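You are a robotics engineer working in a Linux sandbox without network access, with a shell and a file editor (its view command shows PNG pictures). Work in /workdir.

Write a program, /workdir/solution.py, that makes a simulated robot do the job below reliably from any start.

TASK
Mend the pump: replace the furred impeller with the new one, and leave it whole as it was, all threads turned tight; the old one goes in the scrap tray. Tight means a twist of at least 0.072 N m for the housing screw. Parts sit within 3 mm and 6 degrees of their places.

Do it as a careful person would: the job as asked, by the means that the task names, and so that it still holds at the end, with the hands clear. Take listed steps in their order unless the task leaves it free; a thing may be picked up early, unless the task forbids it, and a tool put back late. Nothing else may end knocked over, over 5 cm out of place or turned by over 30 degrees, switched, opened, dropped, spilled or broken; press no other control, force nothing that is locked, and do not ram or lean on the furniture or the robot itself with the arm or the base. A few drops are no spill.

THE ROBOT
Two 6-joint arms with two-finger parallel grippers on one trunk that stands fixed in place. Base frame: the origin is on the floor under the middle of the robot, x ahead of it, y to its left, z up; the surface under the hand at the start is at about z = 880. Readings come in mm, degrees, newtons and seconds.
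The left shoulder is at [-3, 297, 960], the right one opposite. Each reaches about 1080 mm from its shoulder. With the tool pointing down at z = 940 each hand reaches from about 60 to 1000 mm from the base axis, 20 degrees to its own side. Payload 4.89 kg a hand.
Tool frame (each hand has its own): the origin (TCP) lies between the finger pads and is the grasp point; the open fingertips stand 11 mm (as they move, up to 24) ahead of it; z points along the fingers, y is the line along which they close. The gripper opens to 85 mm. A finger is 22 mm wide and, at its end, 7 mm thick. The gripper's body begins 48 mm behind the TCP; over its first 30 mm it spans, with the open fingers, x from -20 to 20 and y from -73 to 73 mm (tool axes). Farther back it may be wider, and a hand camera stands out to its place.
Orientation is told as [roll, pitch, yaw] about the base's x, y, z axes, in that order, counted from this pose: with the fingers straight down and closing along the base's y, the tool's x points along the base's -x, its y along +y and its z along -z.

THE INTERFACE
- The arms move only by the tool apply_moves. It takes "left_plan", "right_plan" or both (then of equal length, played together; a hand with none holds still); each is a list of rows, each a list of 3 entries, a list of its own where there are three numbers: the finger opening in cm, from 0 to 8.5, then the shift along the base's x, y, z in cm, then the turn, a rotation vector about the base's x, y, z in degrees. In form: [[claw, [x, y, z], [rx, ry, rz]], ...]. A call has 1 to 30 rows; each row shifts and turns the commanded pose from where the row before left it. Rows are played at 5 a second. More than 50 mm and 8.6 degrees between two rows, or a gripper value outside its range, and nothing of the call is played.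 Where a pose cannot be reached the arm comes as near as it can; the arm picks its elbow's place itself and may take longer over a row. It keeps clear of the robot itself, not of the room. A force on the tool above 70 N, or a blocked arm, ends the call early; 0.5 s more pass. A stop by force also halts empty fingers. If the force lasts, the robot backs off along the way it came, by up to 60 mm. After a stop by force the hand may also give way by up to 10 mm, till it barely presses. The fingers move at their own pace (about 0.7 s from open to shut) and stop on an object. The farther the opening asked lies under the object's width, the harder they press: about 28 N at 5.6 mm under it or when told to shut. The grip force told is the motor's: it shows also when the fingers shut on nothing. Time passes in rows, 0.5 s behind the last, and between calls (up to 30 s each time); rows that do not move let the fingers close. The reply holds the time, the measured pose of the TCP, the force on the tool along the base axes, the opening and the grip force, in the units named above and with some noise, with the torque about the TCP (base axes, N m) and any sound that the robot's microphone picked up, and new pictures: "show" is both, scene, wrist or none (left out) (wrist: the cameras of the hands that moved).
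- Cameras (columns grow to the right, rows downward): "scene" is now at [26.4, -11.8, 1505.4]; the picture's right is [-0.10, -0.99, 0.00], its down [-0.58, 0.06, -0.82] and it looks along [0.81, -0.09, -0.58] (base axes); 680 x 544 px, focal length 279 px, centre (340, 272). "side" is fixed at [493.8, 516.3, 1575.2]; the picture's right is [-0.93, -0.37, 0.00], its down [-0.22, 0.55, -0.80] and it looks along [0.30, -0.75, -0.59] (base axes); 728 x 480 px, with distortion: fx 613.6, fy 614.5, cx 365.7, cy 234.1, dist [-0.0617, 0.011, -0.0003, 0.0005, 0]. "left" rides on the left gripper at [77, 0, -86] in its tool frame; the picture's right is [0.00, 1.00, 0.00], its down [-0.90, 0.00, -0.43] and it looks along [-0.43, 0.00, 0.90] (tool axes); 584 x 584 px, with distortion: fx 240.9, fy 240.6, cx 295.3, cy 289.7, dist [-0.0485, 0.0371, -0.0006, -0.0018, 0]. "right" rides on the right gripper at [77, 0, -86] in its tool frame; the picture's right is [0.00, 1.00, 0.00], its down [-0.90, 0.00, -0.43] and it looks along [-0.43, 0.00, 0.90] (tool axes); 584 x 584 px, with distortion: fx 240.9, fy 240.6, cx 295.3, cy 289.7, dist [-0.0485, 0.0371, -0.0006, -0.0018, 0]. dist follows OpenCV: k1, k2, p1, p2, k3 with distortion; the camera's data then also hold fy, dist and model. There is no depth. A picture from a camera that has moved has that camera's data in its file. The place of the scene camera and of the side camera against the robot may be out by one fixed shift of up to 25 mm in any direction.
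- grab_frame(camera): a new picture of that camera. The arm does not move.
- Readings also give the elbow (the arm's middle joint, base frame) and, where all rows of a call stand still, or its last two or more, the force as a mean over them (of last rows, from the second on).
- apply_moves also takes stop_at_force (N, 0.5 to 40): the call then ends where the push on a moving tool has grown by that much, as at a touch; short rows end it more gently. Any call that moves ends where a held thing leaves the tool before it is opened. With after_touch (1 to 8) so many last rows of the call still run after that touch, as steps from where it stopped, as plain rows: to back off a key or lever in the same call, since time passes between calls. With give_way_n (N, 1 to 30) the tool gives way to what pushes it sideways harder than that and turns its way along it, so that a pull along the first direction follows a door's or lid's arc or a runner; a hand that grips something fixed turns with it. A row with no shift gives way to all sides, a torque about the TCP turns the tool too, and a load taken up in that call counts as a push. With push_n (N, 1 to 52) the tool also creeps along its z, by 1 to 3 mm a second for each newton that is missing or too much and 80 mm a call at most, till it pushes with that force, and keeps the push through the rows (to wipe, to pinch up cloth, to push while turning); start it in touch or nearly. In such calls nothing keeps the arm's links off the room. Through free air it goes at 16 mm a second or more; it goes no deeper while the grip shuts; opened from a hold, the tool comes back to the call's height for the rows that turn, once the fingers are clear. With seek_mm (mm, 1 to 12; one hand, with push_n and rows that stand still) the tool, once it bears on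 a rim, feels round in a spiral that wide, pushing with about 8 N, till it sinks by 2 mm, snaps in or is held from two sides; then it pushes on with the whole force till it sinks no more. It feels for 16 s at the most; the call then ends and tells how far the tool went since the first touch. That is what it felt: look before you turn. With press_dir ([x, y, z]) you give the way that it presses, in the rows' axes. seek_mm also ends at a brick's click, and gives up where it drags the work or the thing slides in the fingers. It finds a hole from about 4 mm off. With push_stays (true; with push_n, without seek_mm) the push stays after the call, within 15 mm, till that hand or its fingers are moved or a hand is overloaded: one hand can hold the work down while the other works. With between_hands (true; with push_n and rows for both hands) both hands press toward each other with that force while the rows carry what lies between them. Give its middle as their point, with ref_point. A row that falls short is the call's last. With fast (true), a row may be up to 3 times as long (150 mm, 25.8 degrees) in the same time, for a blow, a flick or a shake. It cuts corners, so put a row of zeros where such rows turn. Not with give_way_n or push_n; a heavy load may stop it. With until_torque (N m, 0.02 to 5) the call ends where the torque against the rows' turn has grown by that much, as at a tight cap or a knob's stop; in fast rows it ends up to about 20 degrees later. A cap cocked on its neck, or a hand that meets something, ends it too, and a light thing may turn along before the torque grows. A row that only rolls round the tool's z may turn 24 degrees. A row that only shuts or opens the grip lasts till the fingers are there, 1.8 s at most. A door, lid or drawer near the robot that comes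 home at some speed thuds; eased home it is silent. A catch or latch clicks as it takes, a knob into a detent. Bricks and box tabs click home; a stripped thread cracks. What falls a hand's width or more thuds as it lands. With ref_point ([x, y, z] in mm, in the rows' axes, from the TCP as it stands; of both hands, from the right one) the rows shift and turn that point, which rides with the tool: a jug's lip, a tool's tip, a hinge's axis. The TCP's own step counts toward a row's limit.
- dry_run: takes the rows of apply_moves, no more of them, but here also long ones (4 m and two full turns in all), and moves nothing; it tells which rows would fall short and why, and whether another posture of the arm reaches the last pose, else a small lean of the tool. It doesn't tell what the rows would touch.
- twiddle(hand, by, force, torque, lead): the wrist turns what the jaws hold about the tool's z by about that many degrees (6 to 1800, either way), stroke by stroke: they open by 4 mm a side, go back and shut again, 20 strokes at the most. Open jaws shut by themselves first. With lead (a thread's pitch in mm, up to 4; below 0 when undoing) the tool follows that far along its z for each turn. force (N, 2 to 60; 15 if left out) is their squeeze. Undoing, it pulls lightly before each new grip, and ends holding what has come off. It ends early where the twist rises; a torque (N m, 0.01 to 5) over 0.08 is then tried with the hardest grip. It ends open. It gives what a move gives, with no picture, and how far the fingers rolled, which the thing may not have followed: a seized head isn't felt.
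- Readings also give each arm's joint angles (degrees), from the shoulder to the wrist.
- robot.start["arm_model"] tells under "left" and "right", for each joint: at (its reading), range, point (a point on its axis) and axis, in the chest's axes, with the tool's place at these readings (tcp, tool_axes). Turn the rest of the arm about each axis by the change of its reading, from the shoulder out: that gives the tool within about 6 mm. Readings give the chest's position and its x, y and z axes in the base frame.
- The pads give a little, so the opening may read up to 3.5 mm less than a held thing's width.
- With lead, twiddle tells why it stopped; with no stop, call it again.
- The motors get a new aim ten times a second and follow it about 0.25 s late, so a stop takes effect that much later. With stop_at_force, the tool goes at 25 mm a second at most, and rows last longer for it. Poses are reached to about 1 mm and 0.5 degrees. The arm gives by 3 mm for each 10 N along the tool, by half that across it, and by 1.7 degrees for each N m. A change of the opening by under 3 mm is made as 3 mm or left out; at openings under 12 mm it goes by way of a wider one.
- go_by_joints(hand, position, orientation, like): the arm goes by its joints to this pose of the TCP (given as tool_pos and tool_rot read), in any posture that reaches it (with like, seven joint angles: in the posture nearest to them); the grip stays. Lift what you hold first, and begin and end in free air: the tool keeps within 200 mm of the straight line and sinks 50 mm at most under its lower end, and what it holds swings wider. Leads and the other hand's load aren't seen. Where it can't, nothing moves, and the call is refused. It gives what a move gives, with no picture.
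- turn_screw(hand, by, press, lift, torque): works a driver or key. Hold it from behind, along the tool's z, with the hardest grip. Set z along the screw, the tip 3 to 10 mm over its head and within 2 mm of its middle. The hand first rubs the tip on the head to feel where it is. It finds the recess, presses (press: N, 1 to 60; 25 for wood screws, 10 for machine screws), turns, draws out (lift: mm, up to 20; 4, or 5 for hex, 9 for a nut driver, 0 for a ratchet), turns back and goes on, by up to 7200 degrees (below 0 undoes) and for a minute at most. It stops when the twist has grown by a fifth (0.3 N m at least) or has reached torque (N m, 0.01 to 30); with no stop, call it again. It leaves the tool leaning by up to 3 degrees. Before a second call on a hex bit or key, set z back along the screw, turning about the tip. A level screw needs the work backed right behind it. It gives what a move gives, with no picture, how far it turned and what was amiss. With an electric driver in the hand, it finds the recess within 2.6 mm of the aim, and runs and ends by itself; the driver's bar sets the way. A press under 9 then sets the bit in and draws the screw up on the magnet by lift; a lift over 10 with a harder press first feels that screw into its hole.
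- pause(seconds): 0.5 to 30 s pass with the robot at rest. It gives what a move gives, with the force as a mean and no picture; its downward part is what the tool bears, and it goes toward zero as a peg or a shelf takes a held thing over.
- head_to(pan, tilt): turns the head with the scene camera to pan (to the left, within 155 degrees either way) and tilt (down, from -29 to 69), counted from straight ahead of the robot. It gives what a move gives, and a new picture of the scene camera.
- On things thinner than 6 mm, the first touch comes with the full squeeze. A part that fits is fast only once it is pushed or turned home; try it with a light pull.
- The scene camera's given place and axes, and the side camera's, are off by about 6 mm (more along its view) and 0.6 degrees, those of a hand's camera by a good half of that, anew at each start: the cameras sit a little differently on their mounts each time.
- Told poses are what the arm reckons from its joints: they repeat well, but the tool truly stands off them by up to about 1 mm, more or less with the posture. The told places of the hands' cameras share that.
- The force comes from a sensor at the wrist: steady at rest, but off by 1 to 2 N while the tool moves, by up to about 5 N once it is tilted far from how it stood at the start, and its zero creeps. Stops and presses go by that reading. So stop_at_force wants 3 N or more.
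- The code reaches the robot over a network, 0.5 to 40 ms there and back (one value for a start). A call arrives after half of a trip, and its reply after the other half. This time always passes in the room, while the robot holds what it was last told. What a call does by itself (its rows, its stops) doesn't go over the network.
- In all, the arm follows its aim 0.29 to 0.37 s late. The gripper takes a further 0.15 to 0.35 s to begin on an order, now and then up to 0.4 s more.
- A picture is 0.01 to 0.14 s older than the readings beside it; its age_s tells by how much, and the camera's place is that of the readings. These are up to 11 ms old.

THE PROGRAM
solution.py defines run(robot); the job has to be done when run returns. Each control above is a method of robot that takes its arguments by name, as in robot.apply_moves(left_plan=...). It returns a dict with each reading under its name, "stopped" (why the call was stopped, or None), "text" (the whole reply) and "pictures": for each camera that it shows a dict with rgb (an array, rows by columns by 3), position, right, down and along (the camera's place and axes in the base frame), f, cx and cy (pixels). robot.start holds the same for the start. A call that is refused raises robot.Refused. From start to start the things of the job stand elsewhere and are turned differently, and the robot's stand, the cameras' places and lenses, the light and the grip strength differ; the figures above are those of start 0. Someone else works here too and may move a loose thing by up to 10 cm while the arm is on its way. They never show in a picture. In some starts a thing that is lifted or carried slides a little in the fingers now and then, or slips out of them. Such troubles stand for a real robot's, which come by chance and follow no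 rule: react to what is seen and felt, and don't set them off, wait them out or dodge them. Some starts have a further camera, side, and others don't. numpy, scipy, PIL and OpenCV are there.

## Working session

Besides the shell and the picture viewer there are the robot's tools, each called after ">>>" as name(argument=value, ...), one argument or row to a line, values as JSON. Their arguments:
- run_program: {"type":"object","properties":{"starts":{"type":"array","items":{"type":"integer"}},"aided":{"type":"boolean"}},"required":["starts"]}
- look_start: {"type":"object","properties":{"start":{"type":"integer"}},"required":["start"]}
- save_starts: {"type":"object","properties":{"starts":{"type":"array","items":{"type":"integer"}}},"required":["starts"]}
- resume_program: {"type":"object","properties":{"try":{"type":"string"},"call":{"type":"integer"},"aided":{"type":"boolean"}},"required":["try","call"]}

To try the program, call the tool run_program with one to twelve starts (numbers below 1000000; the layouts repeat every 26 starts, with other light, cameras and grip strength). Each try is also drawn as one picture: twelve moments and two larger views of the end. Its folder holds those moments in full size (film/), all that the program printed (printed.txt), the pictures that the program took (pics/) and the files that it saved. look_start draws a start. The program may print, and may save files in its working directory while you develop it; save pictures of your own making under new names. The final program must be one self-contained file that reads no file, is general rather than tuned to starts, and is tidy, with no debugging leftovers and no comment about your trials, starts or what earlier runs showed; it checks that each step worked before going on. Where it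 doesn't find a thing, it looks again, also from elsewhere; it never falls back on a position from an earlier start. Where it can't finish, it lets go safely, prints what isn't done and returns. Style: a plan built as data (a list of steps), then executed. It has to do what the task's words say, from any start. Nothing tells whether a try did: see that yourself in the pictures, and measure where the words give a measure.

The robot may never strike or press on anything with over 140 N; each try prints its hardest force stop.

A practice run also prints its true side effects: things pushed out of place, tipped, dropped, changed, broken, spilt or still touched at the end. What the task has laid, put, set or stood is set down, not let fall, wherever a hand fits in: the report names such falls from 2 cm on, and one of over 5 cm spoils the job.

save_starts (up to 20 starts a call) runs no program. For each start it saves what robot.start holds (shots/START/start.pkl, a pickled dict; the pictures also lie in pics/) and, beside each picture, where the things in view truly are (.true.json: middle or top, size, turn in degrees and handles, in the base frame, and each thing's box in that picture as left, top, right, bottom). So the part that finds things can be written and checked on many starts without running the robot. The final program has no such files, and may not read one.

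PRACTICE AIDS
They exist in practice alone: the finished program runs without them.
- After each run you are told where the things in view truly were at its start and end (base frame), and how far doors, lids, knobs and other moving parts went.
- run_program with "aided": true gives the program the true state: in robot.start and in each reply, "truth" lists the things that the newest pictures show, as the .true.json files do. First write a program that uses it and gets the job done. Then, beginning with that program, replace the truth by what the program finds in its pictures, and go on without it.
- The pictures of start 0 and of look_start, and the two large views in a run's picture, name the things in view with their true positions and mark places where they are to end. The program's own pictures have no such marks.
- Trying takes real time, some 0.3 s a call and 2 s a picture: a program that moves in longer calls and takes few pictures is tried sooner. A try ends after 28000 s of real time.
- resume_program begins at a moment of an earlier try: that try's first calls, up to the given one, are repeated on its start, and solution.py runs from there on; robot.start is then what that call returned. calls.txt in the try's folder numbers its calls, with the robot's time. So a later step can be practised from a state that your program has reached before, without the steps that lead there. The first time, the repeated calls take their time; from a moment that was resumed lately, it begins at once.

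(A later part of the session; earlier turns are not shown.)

```bash
cd /workdir; cat > /tmp/lst.py <<'E'
import json,pickle,glob
for s in range(26):
    d=pickle.load(open(f'shots/{s}/start.pkl','rb'))
    th={}
    t=json.load(open(f'shots/{s}/pics/000_scene.true.json'))['things']
    print('==',s,d['left_tool_pos'],d['right_tool_pos'],d['head pan, tilt'],d['chest position'],list(d['pictures']))
    for x in t:
        print('   ',x['name'],x.get('centre',x.get('top')),x['size'],x['yaw'],x.get('tilt'),x.get('foot_top_z'),x.get('handles',''))
E
python3 /tmp/lst.py
```

```text
== 0 [372.4, 107.3, 1261.7] [612.5, -465.1, 1159.1] [-6.0, 35.4] [-0.1, 0.0, 960.0] ['scene', 'right', 'left', 'side']
    new impeller [710.0, -297.0, 901.0] [50.0, 50.0, 27.0] 110.0 19 [878.0, 924.0] 
    pump housing [786.0, -120.0, 998.0] [112.0, 118.0, 84.0] -90.0 0 [956.0, 1040.0] 
    housing screw [795.0, -72.0, 957.0] [9.0, 9.0, 16.0] -90.0 0 [949.0, 965.0] 
    housing screw [795.0, -168.0, 957.0] [9.0, 9.0, 16.0] -90.0 0 [949.0, 965.0] 
    drainpump scrap [825.0, 3.0, 894.0] [114.0, 89.0] -179.0 None None 
    cross screwdriver [855.0, -295.0, 905.0] [204.0, 34.0, 31.0] -90.0 0 [890.0, 921.0] [[855.0, -239.0, 905.0]]
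    washed stamp [950.0, -460.0, 915.0] [56.0, 32.0, 70.0] -90.0 0 [880.0, 950.0] 
== 1 [511.0, 229.8, 1160.6] [511.1, -230.1, 1190.1] [10.9, 34.0] [-0.1, -0.1, 960.0] ['scene', 'right', 'left', 'side']
    new impeller [710.0, -114.0, 901.0] [50.0, 50.0, 27.0] -84.0 19 [879.0, 922.0] 
    strainer [795.0, 30.0, 981.0] [60.0, 60.0, 50.0] -90.0 0 [956.0, 1006.0] 
    pump housing [786.0, 30.0, 998.0] [112.0, 118.0, 84.0] -90.0 0 [956.0, 1040.0] 
    housing screw [795.0, 78.0, 957.0] [9.0, 9.0, 16.0] -90.0 0 [949.0, 965.0] 
    housing screw [795.0, -18.0, 957.0] [9.0, 9.0, 16.0] -90.0 0 [949.0, 965.0] 
    drainpump scrap [805.0, 220.0, 894.0] [114.0, 89.0] -90.0 None None 
    scrap tray [805.0, 220.0, 904.0] [120.0, 95.0, 28.0] -90.0 0 [890.0, 918.0] 
    pump motor [795.0, 30.0, 934.0] [120.0, 100.0, 88.0] -90.0 0 [890.0, 978.0] 
== 2 [451.4, 145.6, 1234.7] [485.0, -281.7, 1246.0] [-2.1, 38.1] [0.2, 0.1, 959.8] ['scene', 'right', 'left', 'side']
    new impeller [708.0, -246.0, 900.0] [50.0, 50.0, 27.0] -117.0 17 [877.0, 923.0] 
    strainer [795.0, -70.0, 981.0] [60.0, 60.0, 50.0] -90.0 0 [956.0, 1006.0] 
    pump housing [786.0, -70.0, 998.0] [112.0, 118.0, 84.0] -90.0 0 [956.0, 1040.0] 
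    housing screw [795.0, -22.0, 957.0] [9.0, 9.0, 16.0] -90.0 0 [949.0, 965.0] 
    housing screw [795.0, -118.0, 957.0] [9.0, 9.0, 16.0] -90.0 0 [949.0, 965.0] 
    drainpump scrap [817.0, 69.0, 894.0] [114.0, 89.0] -17.0 None None 
== 3 [502.3, 250.1, 1226.7] [535.1, -168.0, 1182.6] [12.1, 38.2] [-0.0, -0.0, 960.1] ['scene', 'right', 'left', 'side']
    new impeller [679.0, -21.0, 903.0] [50.0, 50.0, 27.0] 174.0 0 [890.0, 917.0] 
    pump housing [736.0, 80.0, 998.0] [112.0, 118.0, 84.0] -90.0 0 [956.0, 1040.0] 
    housing screw [745.0, 128.0, 957.0] [9.0, 9.0, 16.0] -90.0 0 [949.0, 965.0] 
    drainpump scrap [755.0, 270.0, 894.0] [114.0, 89.0] -90.0 None None 
    cross screwdriver [805.0, -95.0, 905.0] [204.0, 34.0, 31.0] -90.0 0 [890.0, 921.0] [[805.0, -39.0, 905.0]]
    pump motor [745.0, 80.0, 934.0] [120.0, 100.0, 88.0] -90.0 0 [890.0, 978.0] 
    scrap tray [755.0, 270.0, 904.0] [120.0, 95.0, 28.0] -90.0 0 [890.0, 918.0] 
    drain pump job board [755.0, 80.0, 893.0] [560.0, 170.0, 26.0] -90.0 0 [880.0, 906.0] 
== 4 [455.0, 133.8, 1231.7] [502.8, -346.0, 1185.1] [-2.9, 33.3] [-0.0, 0.1, 959.9] ['scene', 'right', 'left', 'side']
    new impeller [776.0, -239.0, 903.0] [50.0, 50.0, 27.0] 108.0 0 [890.0, 917.0] 
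    pump housing [836.0, -120.0, 998.0] [112.0, 118.0, 84.0] -90.0 0 [956.0, 1040.0] 
    housing screw [845.0, -72.0, 957.0] [9.0, 9.0, 16.0] -90.0 0 [949.0, 965.0] 
    housing screw [845.0, -168.0, 957.0] [9.0, 9.0, 16.0] -90.0 0 [949.0, 965.0] 
    drainpump scrap [855.0, 70.0, 894.0] [114.0, 89.0] -90.0 None None 
== 5 [515.7, 220.2, 1176.8] [428.9, -201.1, 1239.9] [-3.4, 26.1] [0.0, -0.2, 960.1] ['scene', 'right', 'left', 'side']
    new impeller [714.0, -140.0, 902.0] [50.0, 50.0, 27.0] 20.0 23 [877.0, 927.0] 
    strainer [795.0, 30.0, 981.0] [60.0, 60.0, 50.0] -90.0 0 [956.0, 1006.0] 
    pump housing [786.0, 30.0, 998.0] [112.0, 118.0, 84.0] -90.0 0 [956.0, 1040.0] 
    housing screw [795.0, 78.0, 957.0] [9.0, 9.0, 16.0] -90.0 0 [949.0, 965.0] 
    housing screw [795.0, -18.0, 957.0] [9.0, 9.0, 16.0] -90.0 0 [949.0, 965.0] 
    furred impeller [795.0, 30.0, 969.0] [50.0, 50.0, 27.0] -90.0 0 [956.0, 983.0] 
    drainpump scrap [805.0, 220.0, 894.0] [114.0, 89.0] -90.0 None None 
    scrap tray [805.0, 220.0, 904.0] [120.0, 95.0, 28.0] -90.0 0 [890.0, 918.0] 
    pump motor [795.0, 30.0, 934.0] [120.0, 100.0, 88.0] -90.0 0 [890.0, 978.0] 
== 6 [459.4, 117.3, 1220.3] [498.0, -257.4, 1191.1] [1.1, 43.7] [0.1, 0.0, 960.0] ['scene', 'right', 'left', 'side']
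    new impeller [714.0, -198.0, 902.0] [50.0, 50.0, 27.0] -148.0 22 [876.0, 928.0] 
    strainer [795.0, -70.0, 981.0] [60.0, 60.0, 50.0] -90.0 0 [956.0, 1006.0] 
    pump housing [786.0, -70.0, 998.0] [112.0, 118.0, 84.0] -90.0 0 [956.0, 1040.0] 
    housing screw [795.0, -22.0, 957.0] [9.0, 9.0, 16.0] -90.0 0 [949.0, 965.0] 
    housing screw [795.0, -118.0, 957.0] [9.0, 9.0, 16.0] -90.0 0 [949.0, 965.0] 
    drainpump scrap [805.0, 120.0, 894.0] [114.0, 89.0] -90.0 None None 
    pump motor [795.0, -70.0, 934.0] [120.0, 100.0, 88.0] -90.0 0 [890.0, 978.0] 
== 7 [482.8, 285.1, 1164.8] [448.9, -153.7, 1236.9] [8.5, 36.9] [0.0, -0.0, 960.0] ['scene', 'right', 'left', 'side']
    new impeller [737.0, -79.0, 903.0] [50.0, 50.0, 27.0] 178.0 0 [890.0, 917.0] 
    strainer [745.0, 80.0, 981.0] [60.0, 60.0, 50.0] -90.0 0 [956.0, 1006.0] 
    pump housing [736.0, 80.0, 998.0] [112.0, 118.0, 84.0] -90.0 0 [956.0, 1040.0] 
    housing screw [745.0, 128.0, 957.0] [9.0, 9.0, 16.0] -90.0 0 [949.0, 965.0] 
    housing screw [745.0, 32.0, 957.0] [9.0, 9.0, 16.0] -90.0 0 [949.0, 965.0] 
    furred impeller [745.0, 80.0, 969.0] [50.0, 50.0, 27.0] -90.0 0 [956.0, 983.0] 
    drainpump scrap [755.0, 270.0, 894.0] [114.0, 89.0] -90.0 None None 
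    scrap tray [755.0, 270.0, 904.0] [120.0, 95.0, 28.0] -90.0 0 [890.0, 918.0] 
    pump motor [745.0, 80.0, 934.0] [120.0, 100.0, 88.0] -90.0 0 [890.0, 978.0] 
    drain pump job board [755.0, 80.0, 893.0] [560.0, 170.0, 26.0] -90.0 0 [880.0, 906.0] 
== 8 [532.7, 176.0, 1181.6] [475.0, -297.3, 1253.1] [10.1, 31.1] [0.2, -0.1, 960.2] ['scene', 'right', 'left', 'side']
    new impeller [753.0, -221.0, 903.0] [50.0, 50.0, 27.0] 61.0 0 [890.0, 917.0] 
    strainer [795.0, -70.0, 981.0] [60.0, 60.0, 50.0] -90.0 0 [956.0, 1006.0] 
    pump housing [786.0, -70.0, 998.0] [112.0, 118.0, 84.0] -90.0 0 [956.0, 1040.0] 
    housing screw [795.0, -22.0, 957.0] [9.0, 9.0, 16.0] -90.0 0 [949.0, 965.0] 
    housing screw [795.0, -118.0, 957.0] [9.0, 9.0, 16.0] -90.0 0 [949.0, 965.0] 
    drainpump scrap [805.0, 120.0, 894.0] [114.0, 89.0] -90.0 None None 
    scrap tray [805.0, 120.0, 904.0] [120.0, 95.0, 28.0] -90.0 0 [890.0, 918.0] 
    pump motor [795.0, -70.0, 934.0] [120.0, 100.0, 88.0] -90.0 0 [890.0, 978.0] 
== 9 [525.3, 195.8, 1182.8] [553.3, -264.6, 1196.4] [12.1, 30.3] [0.1, -0.1, 959.9] ['scene', 'right', 'left', 'side']
    new impeller [775.0, -150.0, 903.0] [50.0, 50.0, 27.0] -90.0 0 [890.0, 917.0] 
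    strainer [795.0, -20.0, 981.0] [60.0, 60.0, 50.0] -90.0 0 [956.0, 1006.0] 
    pump housing [786.0, -20.0, 998.0] [112.0, 118.0, 84.0] -90.0 0 [956.0, 1040.0] 
    housing screw [795.0, 28.0, 957.0] [9.0, 9.0, 16.0] -90.0 0 [949.0, 965.0] 
    housing screw [795.0, -68.0, 957.0] [9.0, 9.0, 16.0] -90.0 0 [949.0, 965.0] 
    drainpump scrap [841.0, 103.0, 894.0] [114.0, 89.0] -180.0 None None 
    cross screwdriver [855.0, -195.0, 905.0] [204.0, 34.0, 31.0] -90.0 0 [890.0, 921.0] [[855.0, -139.0, 905.0]]
    pump motor [795.0, -20.0, 934.0] [120.0, 100.0, 88.0] -90.0 0 [890.0, 978.0] 
    scrap tray [841.0, 103.0, 904.0] [120.0, 95.0, 28.0] -180.0 0 [890.0, 918.0] 
== 10 [490.1, 273.1, 1247.2] [449.0, -151.9, 1248.0] [6.2, 37.1] [-0.0, -0.2, 960.1] ['scene', 'right', 'left', 'side']
    new impeller [713.0, -114.0, 902.0] [50.0, 50.0, 27.0] -176.0 22 [879.0, 924.0] 
    strainer [795.0, 30.0, 981.0] [60.0, 60.0, 50.0] -90.0 0 [956.0, 1006.0] 
    pump housing [786.0, 30.0, 998.0] [112.0, 118.0, 84.0] -90.0 0 [956.0, 1040.0] 
    housing screw [795.0, 78.0, 957.0] [9.0, 9.0, 16.0] -90.0 0 [949.0, 965.0] 
    housing screw [795.0, -18.0, 957.0] [9.0, 9.0, 16.0] -90.0 0 [949.0, 965.0] 
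    furred impeller [795.0, 30.0, 969.0] [50.0, 50.0, 27.0] -90.0 0 [956.0, 983.0] 
    drainpump scrap [805.0, 220.0, 894.0] [114.0, 89.0] -90.0 None None 
== 11 [542.8, 136.7, 1156.2] [461.6, -318.2, 1227.4] [6.5, 39.1] [-0.0, 0.1, 960.1] ['scene', 'right', 'left', 'side']
    new impeller [846.0, -224.0, 903.0] [50.0, 50.0, 27.0] -169.0 0 [890.0, 917.0] 
    pump housing [836.0, -120.0, 998.0] [112.0, 118.0, 84.0] -90.0 0 [956.0, 1040.0] 
    housing screw [845.0, -168.0, 957.0] [9.0, 9.0, 16.0] -90.0 0 [949.0, 965.0] 
    drainpump scrap [855.0, 70.0, 894.0] [114.0, 89.0] -90.0 None None 
    scrap tray [855.0, 70.0, 904.0] [120.0, 95.0, 28.0] -90.0 0 [890.0, 918.0] 
== 12 [530.9, 181.8, 1193.0] [472.6, -301.3, 1237.9] [-9.8, 41.6] [-0.1, -0.1, 960.0] ['scene', 'right', 'left', 'side']
    new impeller [714.0, -249.0, 902.0] [50.0, 50.0, 27.0] 111.0 23 [877.0, 928.0] 
    strainer [795.0, -120.0, 981.0] [60.0, 60.0, 50.0] -90.0 0 [956.0, 1006.0] 
    pump housing [786.0, -120.0, 998.0] [112.0, 118.0, 84.0] -90.0 0 [956.0, 1040.0] 
    housing screw [795.0, -72.0, 957.0] [9.0, 9.0, 16.0] -90.0 0 [949.0, 965.0] 
    housing screw [795.0, -168.0, 957.0] [9.0, 9.0, 16.0] -90.0 0 [949.0, 965.0] 
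    drainpump scrap [805.0, 70.0, 894.0] [114.0, 89.0] -90.0 None None 
    scrap tray [805.0, 70.0, 904.0] [120.0, 95.0, 28.0] -90.0 0 [890.0, 918.0] 
== 13 [448.2, 155.8, 1235.8] [494.5, -263.6, 1161.6] [0.0, 37.5] [-0.1, 0.0, 960.1] ['scene', 'right', 'left', 'side']
    new impeller [755.0, -185.0, 903.0] [50.0, 50.0, 27.0] 51.0 0 [890.0, 917.0] 
    pump housing [786.0, -20.0, 998.0] [112.0, 118.0, 84.0] -90.0 0 [956.0, 1040.0] 
    housing screw [795.0, 28.0, 957.0] [9.0, 9.0, 16.0] -90.0 0 [949.0, 965.0] 
    drainpump scrap [805.0, 170.0, 894.0] [114.0, 89.0] -90.0 None None 
== 14 [478.5, 291.3, 1246.2] [453.3, -138.5, 1203.0] [-2.2, 35.1] [0.2, 0.3, 960.0] ['scene', 'right', 'left', 'side']
    new impeller [746.0, -79.0, 903.0] [50.0, 50.0, 27.0] -141.0 0 [890.0, 917.0] 
    strainer [795.0, 30.0, 981.0] [60.0, 60.0, 50.0] -90.0 0 [956.0, 1006.0] 
    pump housing [786.0, 30.0, 998.0] [112.0, 118.0, 84.0] -90.0 0 [956.0, 1040.0] 
    housing screw [795.0, 78.0, 957.0] [9.0, 9.0, 16.0] -90.0 0 [949.0, 965.0] 
    housing screw [795.0, -18.0, 957.0] [9.0, 9.0, 16.0] -90.0 0 [949.0, 965.0] 
    drainpump scrap [805.0, 220.0, 894.0] [114.0, 89.0] -90.0 None None 
== 15 [424.9, 209.8, 1246.1] [502.0, -250.1, 1202.9] [0.7, 23.0] [0.0, -0.1, 959.9] ['scene', 'right', 'left', 'side']
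    new impeller [775.0, -150.0, 903.0] [50.0, 50.0, 27.0] -90.0 0 [890.0, 917.0] 
    pump housing [786.0, -20.0, 998.0] [112.0, 118.0, 84.0] -90.0 0 [956.0, 1040.0] 
    housing screw [795.0, -68.0, 957.0] [9.0, 9.0, 16.0] -90.0 0 [949.0, 965.0] 
    drainpump scrap [805.0, 170.0, 894.0] [114.0, 89.0] -90.0 None None 
== 16 [434.3, 191.5, 1253.4] [512.0, -227.4, 1164.7] [3.7, 42.5] [-0.0, 0.0, 960.0] ['scene', 'right', 'left', 'side']
    new impeller [712.0, -97.0, 901.0] [50.0, 50.0, 27.0] 9.0 21 [879.0, 924.0] 
    pump housing [786.0, 30.0, 998.0] [112.0, 118.0, 84.0] -90.0 0 [956.0, 1040.0] 
    housing screw [795.0, -18.0, 957.0] [9.0, 9.0, 16.0] -90.0 0 [949.0, 965.0] 
    drainpump scrap [793.0, 168.0, 894.0] [114.0, 89.0] -96.0 None None 
    cross screwdriver [855.0, -145.0, 905.0] [204.0, 34.0, 31.0] -90.0 0 [890.0, 921.0] [[855.0, -89.0, 905.0]]
    pump motor [795.0, 30.0, 934.0] [120.0, 100.0, 88.0] -90.0 0 [890.0, 978.0] 
== 17 [376.8, 93.6, 1259.4] [525.3, -338.9, 1169.8] [-7.5, 34.9] [-0.1, -0.0, 959.9] ['scene', 'right', 'left', 'side']
    new impeller [737.0, -286.0, 903.0] [50.0, 50.0, 27.0] -107.0 0 [890.0, 917.0] 
    pump housing [786.0, -120.0, 998.0] [112.0, 118.0, 84.0] -90.0 0 [956.0, 1040.0] 
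    housing screw [795.0, -72.0, 957.0] [9.0, 9.0, 16.0] -90.0 0 [949.0, 965.0] 
    drainpump scrap [805.0, 70.0, 894.0] [114.0, 89.0] -90.0 None None 
    pump motor [795.0, -120.0, 934.0] [120.0, 100.0, 88.0] -90.0 0 [890.0, 978.0] 
    cross screwdriver [855.0, -295.0, 905.0] [204.0, 34.0, 31.0] -90.0 0 [890.0, 921.0] [[855.0, -239.0, 905.0]]
== 18 [440.0, 176.7, 1217.3] [434.5, -192.2, 1246.3] [-3.4, 32.2] [-0.1, 0.0, 960.0] ['scene', 'right', 'left', 'side']
    new impeller [751.0, -79.0, 903.0] [50.0, 50.0, 27.0] -169.0 0 [890.0, 917.0] 
    pump housing [786.0, 30.0, 998.0] [112.0, 118.0, 84.0] -90.0 0 [956.0, 1040.0] 
    housing screw [795.0, 78.0, 957.0] [9.0, 9.0, 16.0] -90.0 0 [949.0, 965.0] 
    drainpump scrap [805.0, 220.0, 894.0] [114.0, 89.0] -90.0 None None 
== 19 [504.0, 245.9, 1161.3] [501.9, -249.0, 1218.8] [3.8, 37.5] [-0.0, -0.0, 959.9] ['scene', 'right', 'left', 'side']
    new impeller [775.0, -150.0, 903.0] [50.0, 50.0, 27.0] -90.0 0 [890.0, 917.0] 
    strainer [795.0, -20.0, 981.0] [60.0, 60.0, 50.0] -90.0 0 [956.0, 1006.0] 
    pump housing [786.0, -20.0, 998.0] [112.0, 118.0, 84.0] -90.0 0 [956.0, 1040.0] 
    housing screw [795.0, 28.0, 957.0] [9.0, 9.0, 16.0] -90.0 0 [949.0, 965.0] 
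    housing screw [795.0, -68.0, 957.0] [9.0, 9.0, 16.0] -90.0 0 [949.0, 965.0] 
    drainpump scrap [805.0, 170.0, 894.0] [114.0, 89.0] -90.0 None None 
    scrap tray [805.0, 170.0, 904.0] [120.0, 95.0, 28.0] -90.0 0 [890.0, 918.0] 
== 20 [444.8, 164.5, 1247.1] [521.7, -205.0, 1210.3] [1.5, 39.5] [0.0, -0.2, 960.0] ['scene', 'right', 'left', 'side']
    new impeller [710.0, -173.0, 901.0] [50.0, 50.0, 27.0] -37.0 19 [877.0, 925.0] 
    pump housing [786.0, -20.0, 998.0] [112.0, 118.0, 84.0] -90.0 0 [956.0, 1040.0] 
    housing screw [795.0, 28.0, 957.0] [9.0, 9.0, 16.0] -90.0 0 [949.0, 965.0] 
    housing screw [795.0, -68.0, 957.0] [9.0, 9.0, 16.0] -90.0 0 [949.0, 965.0] 
    drainpump scrap [805.0, 170.0, 894.0] [114.0, 89.0] -90.0 None None 
    pump motor [795.0, -20.0, 934.0] [120.0, 100.0, 88.0] -90.0 0 [890.0, 978.0] 
== 21 [502.1, 249.3, 1222.7] [530.3, -181.2, 1166.8] [-3.6, 37.4] [-0.1, 0.2, 959.9] ['scene', 'right', 'left', 'side']
    new impeller [775.0, -150.0, 903.0] [50.0, 50.0, 27.0] -90.0 0 [890.0, 917.0] 
    strainer [795.0, -20.0, 981.0] [60.0, 60.0, 50.0] -90.0 0 [956.0, 1006.0] 
    pump housing [786.0, -20.0, 998.0] [112.0, 118.0, 84.0] -90.0 0 [956.0, 1040.0] 
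    housing screw [795.0, 28.0, 957.0] [9.0, 9.0, 16.0] -90.0 0 [949.0, 965.0] 
    housing screw [795.0, -68.0, 957.0] [9.0, 9.0, 16.0] -90.0 0 [949.0, 965.0] 
    furred impeller [795.0, -20.0, 969.0] [50.0, 50.0, 27.0] -90.0 0 [956.0, 983.0] 
    drainpump scrap [787.0, 125.0, 894.0] [114.0, 89.0] 161.0 None None 
    pump motor [795.0, -20.0, 934.0] [120.0, 100.0, 88.0] -90.0 0 [890.0, 978.0] 
    cross screwdriver [855.0, -195.0, 905.0] [204.0, 34.0, 31.0] -90.0 0 [890.0, 921.0] [[855.0, -139.0, 905.0]]
    drain pump job board [805.0, -20.0, 893.0] [560.0, 170.0, 26.0] -90.0 0 [880.0, 906.0] 
    scrap tray [787.0, 125.0, 904.0] [120.0, 95.0, 28.0] 161.0 0 [890.0, 918.0] 
== 22 [496.7, 259.8, 1212.9] [456.8, -126.9, 1213.5] [5.2, 37.8] [-0.0, -0.1, 959.9] ['scene', 'right', 'left', 'side']
    new impeller [725.0, -50.0, 903.0] [50.0, 50.0, 27.0] -90.0 0 [890.0, 917.0] 
    strainer [745.0, 80.0, 981.0] [60.0, 60.0, 50.0] -90.0 0 [956.0, 1006.0] 
    pump housing [736.0, 80.0, 998.0] [112.0, 118.0, 84.0] -90.0 0 [956.0, 1040.0] 
    housing screw [745.0, 128.0, 957.0] [9.0, 9.0, 16.0] -90.0 0 [949.0, 965.0] 
    housing screw [745.0, 32.0, 957.0] [9.0, 9.0, 16.0] -90.0 0 [949.0, 965.0] 
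    furred impeller [745.0, 80.0, 969.0] [50.0, 50.0, 27.0] -90.0 0 [956.0, 983.0] 
    drainpump scrap [755.0, 270.0, 894.0] [114.0, 89.0] -90.0 None None 
    scrap tray [755.0, 270.0, 904.0] [120.0, 95.0, 28.0] -90.0 0 [890.0, 918.0] 
    pump motor [745.0, 80.0, 934.0] [120.0, 100.0, 88.0] -90.0 0 [890.0, 978.0] 
== 23 [444.7, 164.9, 1209.1] [508.6, -236.7, 1230.4] [-5.6, 37.4] [0.1, 0.1, 959.9] ['scene', 'right', 'left', 'side']
    new impeller [755.0, -219.0, 903.0] [50.0, 50.0, 27.0] -124.0 0 [890.0, 917.0] 
    strainer [795.0, -70.0, 981.0] [60.0, 60.0, 50.0] -90.0 0 [956.0, 1006.0] 
    pump housing [786.0, -70.0, 998.0] [112.0, 118.0, 84.0] -90.0 0 [956.0, 1040.0] 
    housing screw [795.0, -22.0, 957.0] [9.0, 9.0, 16.0] -90.0 0 [949.0, 965.0] 
    housing screw [795.0, -118.0, 957.0] [9.0, 9.0, 16.0] -90.0 0 [949.0, 965.0] 
    drainpump scrap [805.0, 120.0, 894.0] [114.0, 89.0] -90.0 None None 
    pump motor [795.0, -70.0, 934.0] [120.0, 100.0, 88.0] -90.0 0 [890.0, 978.0] 
== 24 [538.2, 156.1, 1176.4] [547.5, -361.8, 1200.4] [3.7, 28.2] [-0.1, 0.2, 960.2] ['scene', 'right', 'left', 'side']
    new impeller [772.0, -243.0, 903.0] [50.0, 50.0, 27.0] 126.0 0 [890.0, 917.0] 
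    strainer [845.0, -120.0, 981.0] [60.0, 60.0, 50.0] -90.0 0 [956.0, 1006.0] 
    pump housing [836.0, -120.0, 998.0] [112.0, 118.0, 84.0] -90.0 0 [956.0, 1040.0] 
    housing screw [845.0, -72.0, 957.0] [9.0, 9.0, 16.0] -90.0 0 [949.0, 965.0] 
    drainpump scrap [855.0, 70.0, 894.0] [114.0, 89.0] -90.0 None None 
    scrap tray [855.0, 70.0, 904.0] [120.0, 95.0, 28.0] -90.0 0 [890.0, 918.0] 
== 25 [458.8, 321.3, 1259.2] [374.9, -98.7, 1242.1] [9.0, 35.0] [0.1, -0.2, 960.0] ['scene', 'right', 'left', 'side']
    new impeller [690.0, -24.0, 903.0] [50.0, 50.0, 27.0] -101.0 0 [890.0, 917.0] 
    pump housing [736.0, 80.0, 998.0] [112.0, 118.0, 84.0] -90.0 0 [956.0, 1040.0] 
    housing screw [745.0, 32.0, 957.0] [9.0, 9.0, 16.0] -90.0 0 [949.0, 965.0] 
    drainpump scrap [755.0, 270.0, 894.0] [114.0, 89.0] -90.0 None None 
```

```bash
cd /workdir; mkdir -p dev; cat > dev/mont.py <<'E'
import pickle,sys
from PIL import Image, ImageDraw
def mont(ims,cols,out):
    w,h=ims[0].size
    rows=(len(ims)+cols-1)//cols
    M=Image.new('RGB',(w*cols,h*rows))
    for i,im in enumerate(ims): M.paste(im,((i%cols)*w,(i//cols)*h))
    M.save(out)
if __name__=='__main__':
    ims=[]
    for s in range(1,13):
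        d=pickle.load(open(f'shots/{s}/start.pkl','rb'))
        im=Image.fromarray(d['pictures']['side']['rgb']).resize((600,400)); ImageDraw.Draw(im).text((5,5),str(s),fill='yellow'); ims.append(im)
    mont(ims,3,'/tmp/a.png')
    ims=[]
    for s in range(1,13):
        d=pickle.load(open(f'shots/{s}/start.pkl','rb'))
        im=Image.fromarray(d['pictures']['scene']['rgb']).resize((600,480)); ImageDraw.Draw(im).text((5,5),str(s),fill='yellow'); ims.append(im)
    mont(ims,3,'/tmp/b.png')
E
python3 dev/mont.py; python3 - <<'E'
import json,glob
names={}
for f in glob.glob('/workdir/shots/*/pics/*.true.json'):
    for x in json.load(open(f))['things']:
        names.setdefault(x['name'],set()).add(tuple(x['size']))
for k,v in names.items(): print(k,v)
E
```

```text
new impeller {(50.0, 50.0, 27.0)}
pump housing {(112.0, 118.0, 84.0)}
housing screw {(9.0, 9.0, 16.0)}
drainpump scrap {(114.0, 89.0)}
cross screwdriver {(204.0, 34.0, 31.0)}
pump motor {(120.0, 100.0, 88.0)}
scrap tray {(120.0, 95.0, 28.0)}
drain pump job board {(560.0, 170.0, 26.0)}
strainer {(60.0, 60.0, 50.0)}
furred impeller {(50.0, 50.0, 27.0)}
washed stamp {(56.0, 32.0, 70.0)}
```

View /tmp/a.png

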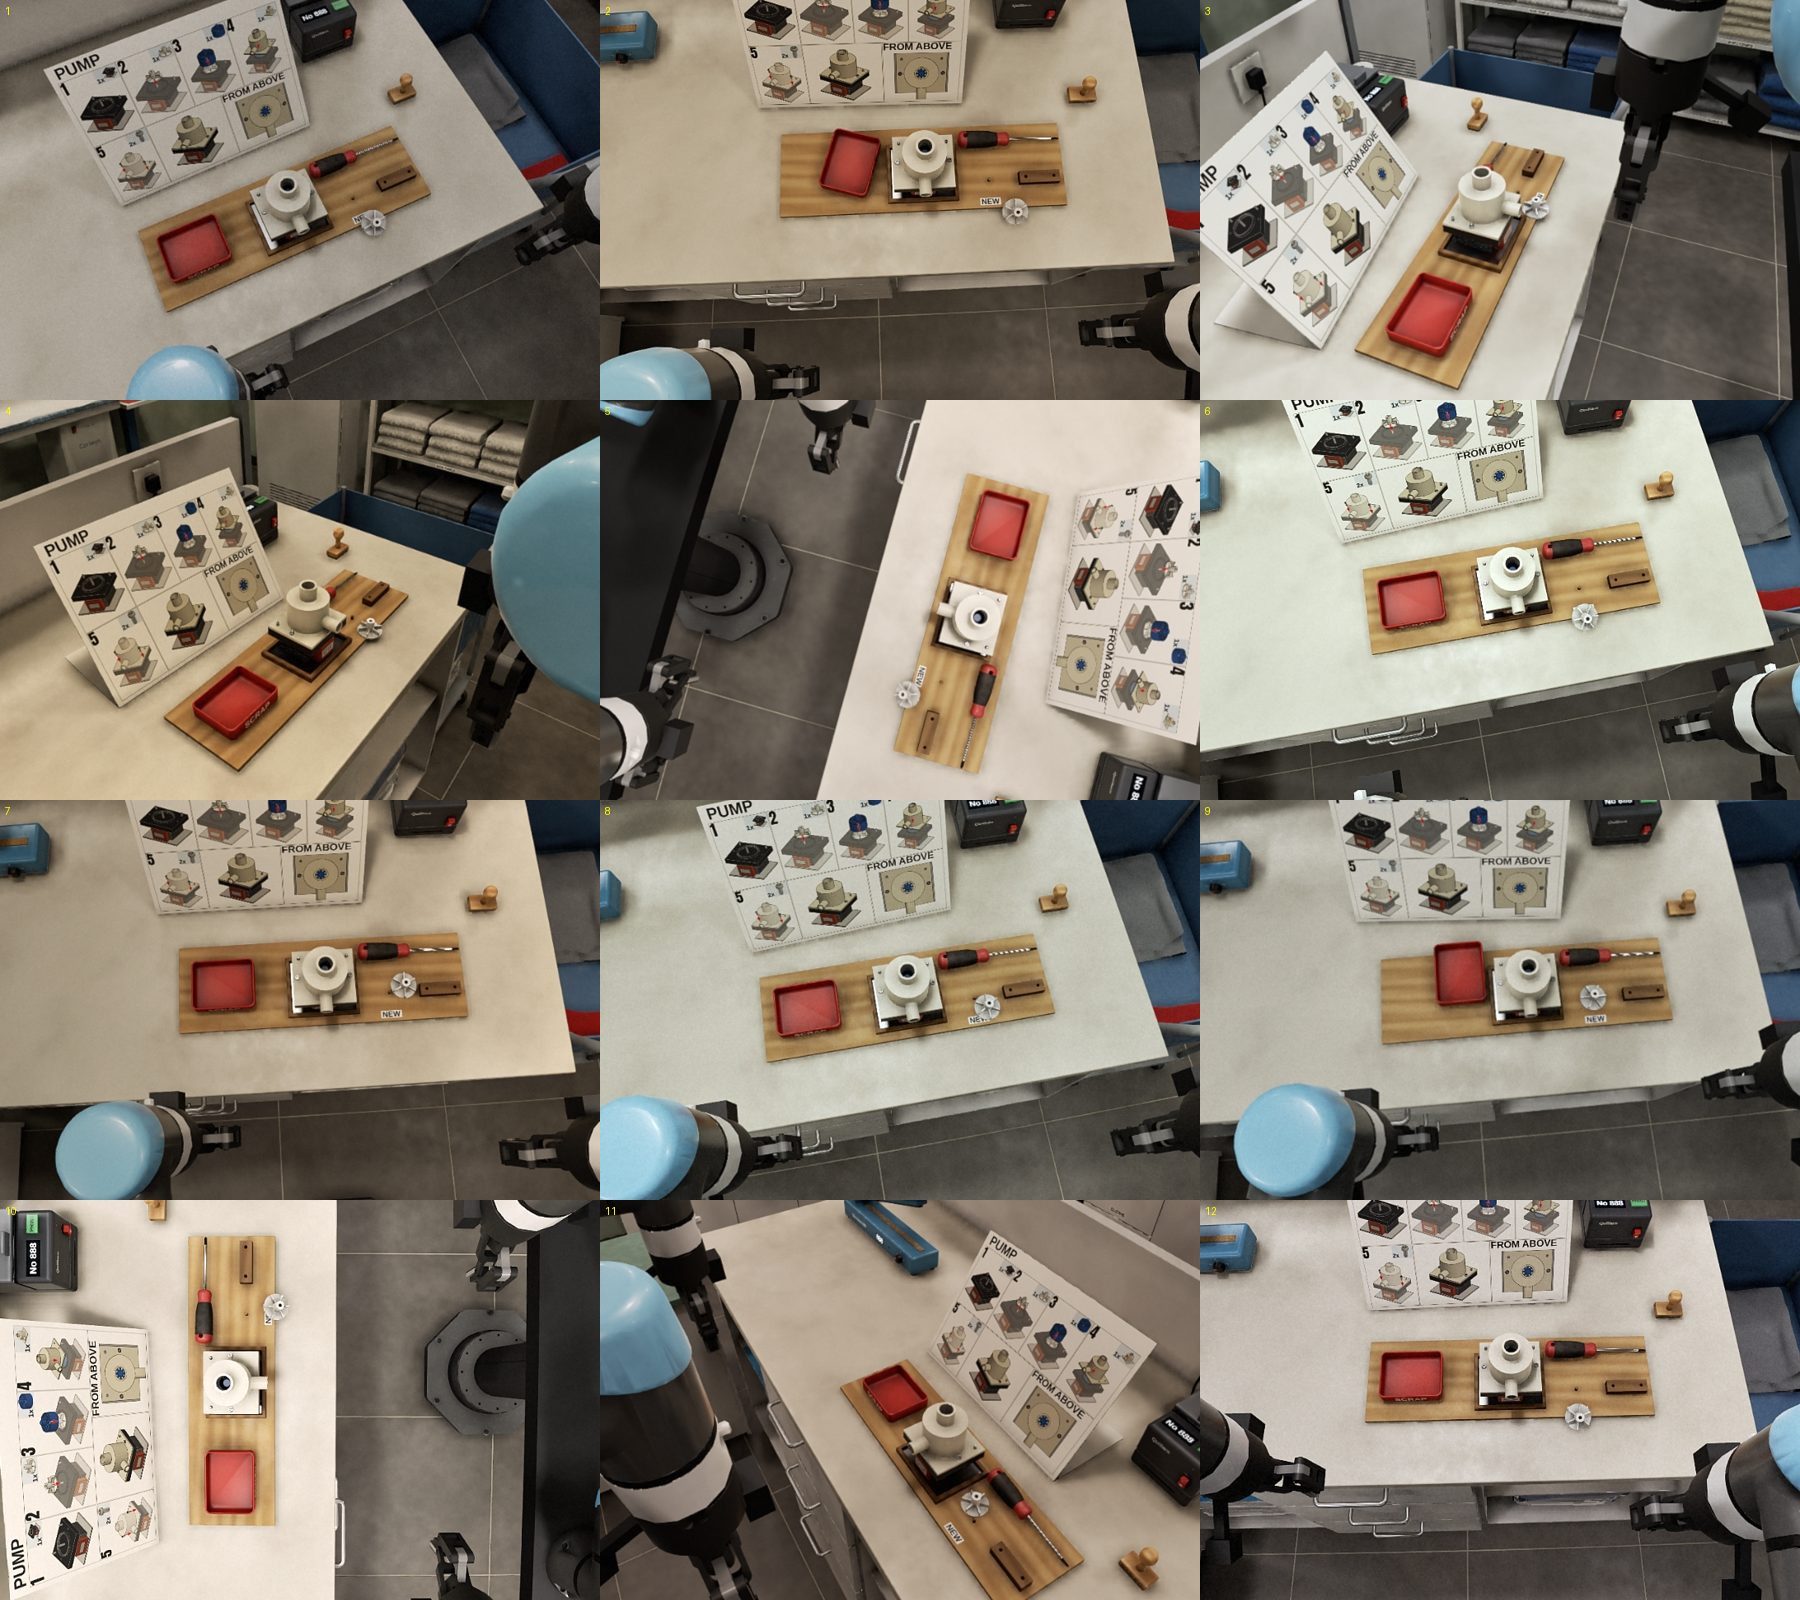

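View /tmp/b.png

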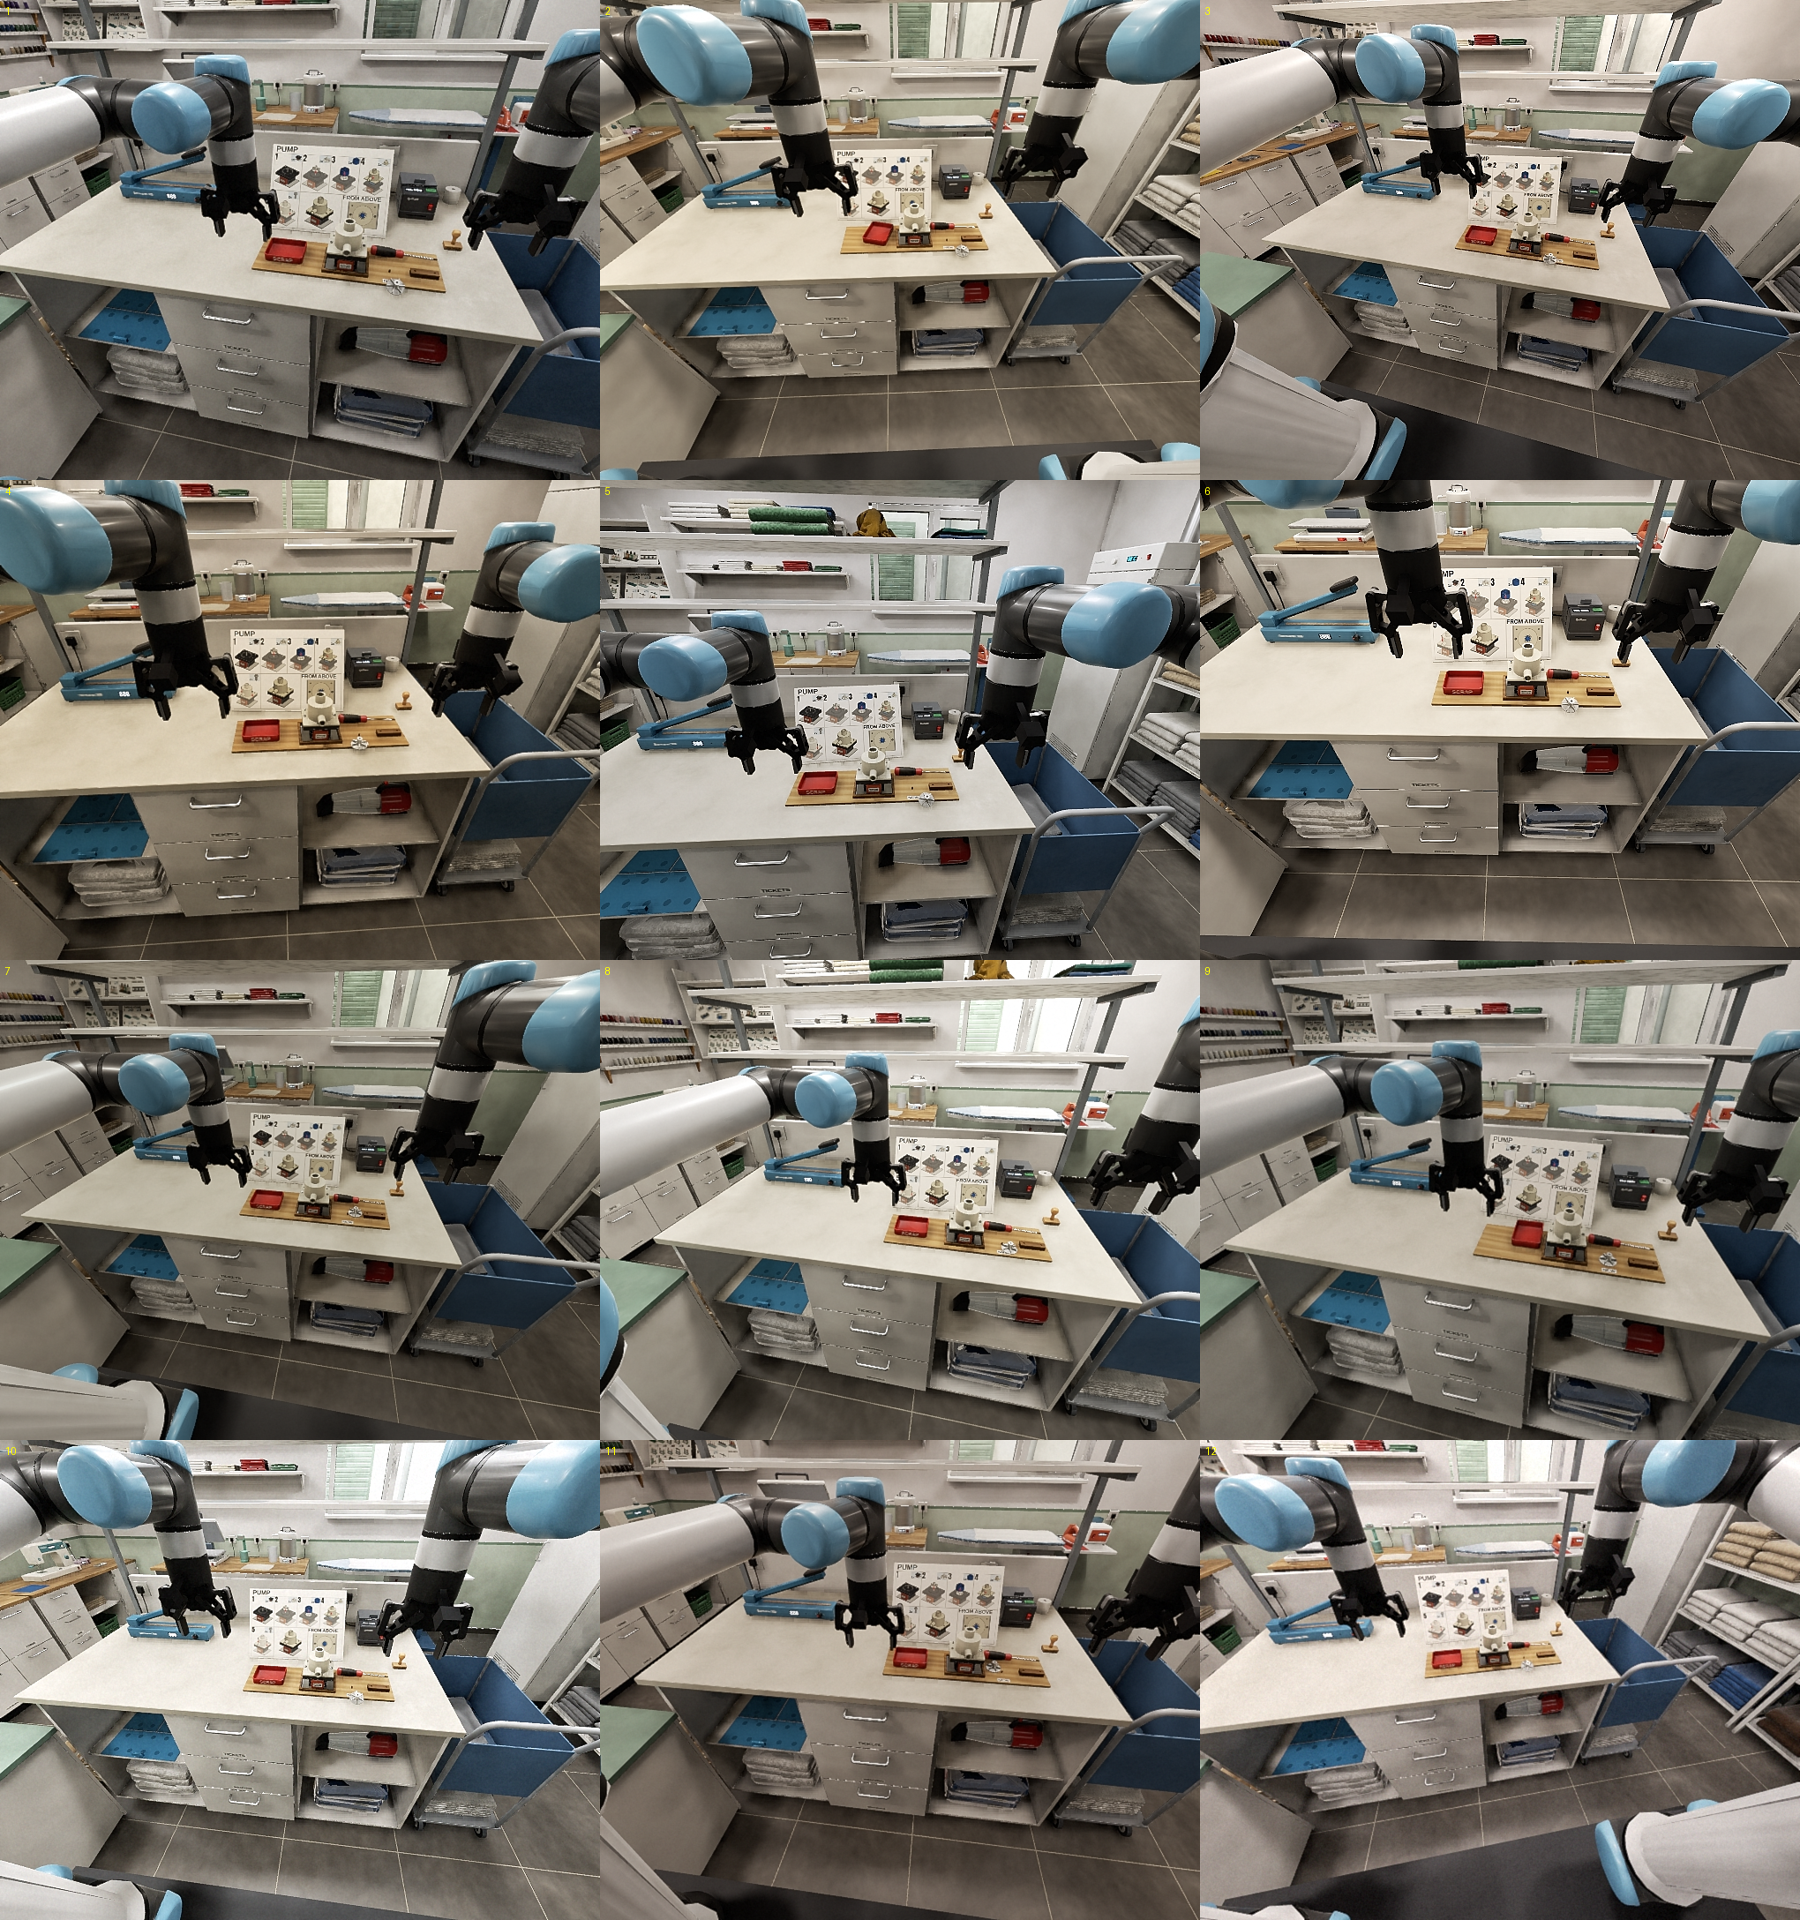

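```bash
cd /workdir; cat > dev/lib0.py <<'E'
import numpy as np, cv2, pickle, math
from scipy.spatial.transform import Rotation as Rot
R0 = np.diag([-1.0, 1.0, -1.0])
def rpy(r, p, y): return Rot.from_euler('xyz', [r, p, y], degrees=True).as_matrix() @ R0
def to_rpy(R): return Rot.from_matrix(R @ R0).as_euler('xyz', degrees=True)
def rotv(v): return Rot.from_rotvec(np.asarray(v, float), degrees=True).as_matrix()
class X:
    def __init__(s, robot):
        s.r = robot; s.last = robot.start; s.n = 0
        s.claw = {h: min(85.0, s.last[h + '_opening']) for h in ('left', 'right')}
    def pos(s, h): return np.array(s.last[h + '_tool_pos'], float)
    def R(s, h): return rpy(*s.last[h + '_tool_rot'])
    def rows(s, h, p, R, step=40., astep=8., p0=None, Ra=None):
        p0 = s.pos(h) if p0 is None else p0
        Ra = s.R(h) if Ra is None else Ra
        d = np.asarray(p, float) - p0
        rv = Rot.from_matrix(R @ Ra.T).as_rotvec(degrees=True)
        n = max(1, int(math.ceil(max(np.linalg.norm(d) / step, np.linalg.norm(rv) / astep))))
        return [[s.claw[h] / 10, list(d / n / 10), list(rv / n)] for _ in range(n)]
    def go(s, h, p, R=None, claw=None, step=40., astep=8., **kw):
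        if claw is not None: s.claw[h] = claw
        R = s.R(h) if R is None else R
        rows = s.rows(h, p, R, step, astep)
        for i in range(0, len(rows), 30):
            s.last = s.r.apply_moves(**{h + '_plan': rows[i:i + 30]}, **kw)
            if s.last['stopped']:
                print('STOP', s.last['stopped']); break
        return s.last
    def grip(s, h, claw, n=3):
        s.claw[h] = claw
        s.last = s.r.apply_moves(**{h + '_plan': [[claw / 10, [0, 0, 0], [0, 0, 0]]] * n})
        return s.last
    def st(s, h, tag=''):
        l = s.last
        print(tag, 't', l['t'], h, l[h + '_tool_pos'], l[h + '_tool_rot'], 'F', l[h + '_wrist_force'], 'T', l[h + '_wrist_torque'], 'op', l[h + '_opening'], l[h + '_grip_force'], 'J', l[h + '_joint angles'], l.get('stopped'))
    def shot(s, cam, tag):
        o = s.r.grab_frame(camera=cam)
        p = o['pictures'][cam]
        d = dict(p); d['reading'] = {k: v for k, v in s.last.items() if k not in ('pictures',)}
        d['truth'] = o.get('truth')
        pickle.dump(d, open(f'{tag}.pkl', 'wb'))
        return p
    def look(s, h, target, dist, R):
        """Put the hand camera at dist from target, looking at it."""
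        along = R @ np.array([-0.43, 0, 0.903])
        c = np.asarray(target, float) - dist * along
        return s.go(h, c - R @ np.array([77., 0, -86]), R)
def truth(o, name):
    t = o['truth']
    t = t['things'] if isinstance(t, dict) else t
    return [x for x in t if x['name'] == name]
E
cat dev/lib0.py - > solution.py <<'E'
def run(robot):
    x = X(robot)
    print(type(robot.start['truth']), robot.start['truth'])
    print([m for m in dir(robot) if not m.startswith('_')])
    H = np.array(truth(robot.start, 'pump housing')[0]['centre']) + [9, 0, 0]
    P = np.array([H[0], H[1], 0.])
    h = 'right'
    x.go(h, P + [-100, -100, 1150], rpy(0, 0, 0)); x.st(h)
    x.shot(h, 'a0')
    x.go(h, P + [-20, -190, 1000], rpy(0, 0, 0)); x.st(h)
    x.shot(h, 'a1')
    x.go(h, P + [-20, -130, 940], rpy(0, 0, 0)); x.st(h)
    x.shot(h, 'a2')
    x.go(h, P + [0, -225, 940], rpy(0, 0, 0)); x.st(h)
    x.shot(h, 'a3')
    I = np.array(truth(robot.start, 'new impeller')[0]['centre'])
    x.go(h, I + [0, 0, 100]); 
    x.go(h, I + [40, 0, 40]); x.st(h)
    x.shot(h, 'a4')
    x.go(h, I + [60, 0, 30], rpy(0, 20, 0)); x.st(h)
    x.shot(h, 'a5')
    x.go(h, I + [0, 0, 200], rpy(0, 0, 0)); 
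    x.go(h, P + [40, 0, 1080], rpy(0, 0, 0)); x.st(h)
    x.shot(h, 'a6')
    x.go(h, P + [0, -90, 1080], rpy(0, 0, 0))
    x.go(h, P + [0, -90, 1000], rpy(0, 0, 90)); x.st(h)
    x.shot(h, 'a7')
    x.go(h, P + [0, -90, 1100], rpy(0, 0, 90))
    x.go(h, P + [-80, 0, 1100], rpy(0, 0, 0))
    x.go(h, P + [-100, 0, 1000], rpy(0, -20, 0)); x.st(h)
    x.shot(h, 'a8')
    x.go(h, P + [-80, 0, 1150], rpy(0, 0, 0))
    x.go(h, P + [90, 80, 1130], rpy(0, -10, 0)); x.st(h)
    x.shot(h, 'a9')
    x.go(h, P + [90, -40, 1130], rpy(0, -10, 0)); x.st(h)
    o = robot.grab_frame(camera=h); print(o.keys(), o['text'])
    x.go(h, P + [-100, -100, 1150], rpy(0, 0, 0)); x.st(h)
E
```

```text
(no output)
```

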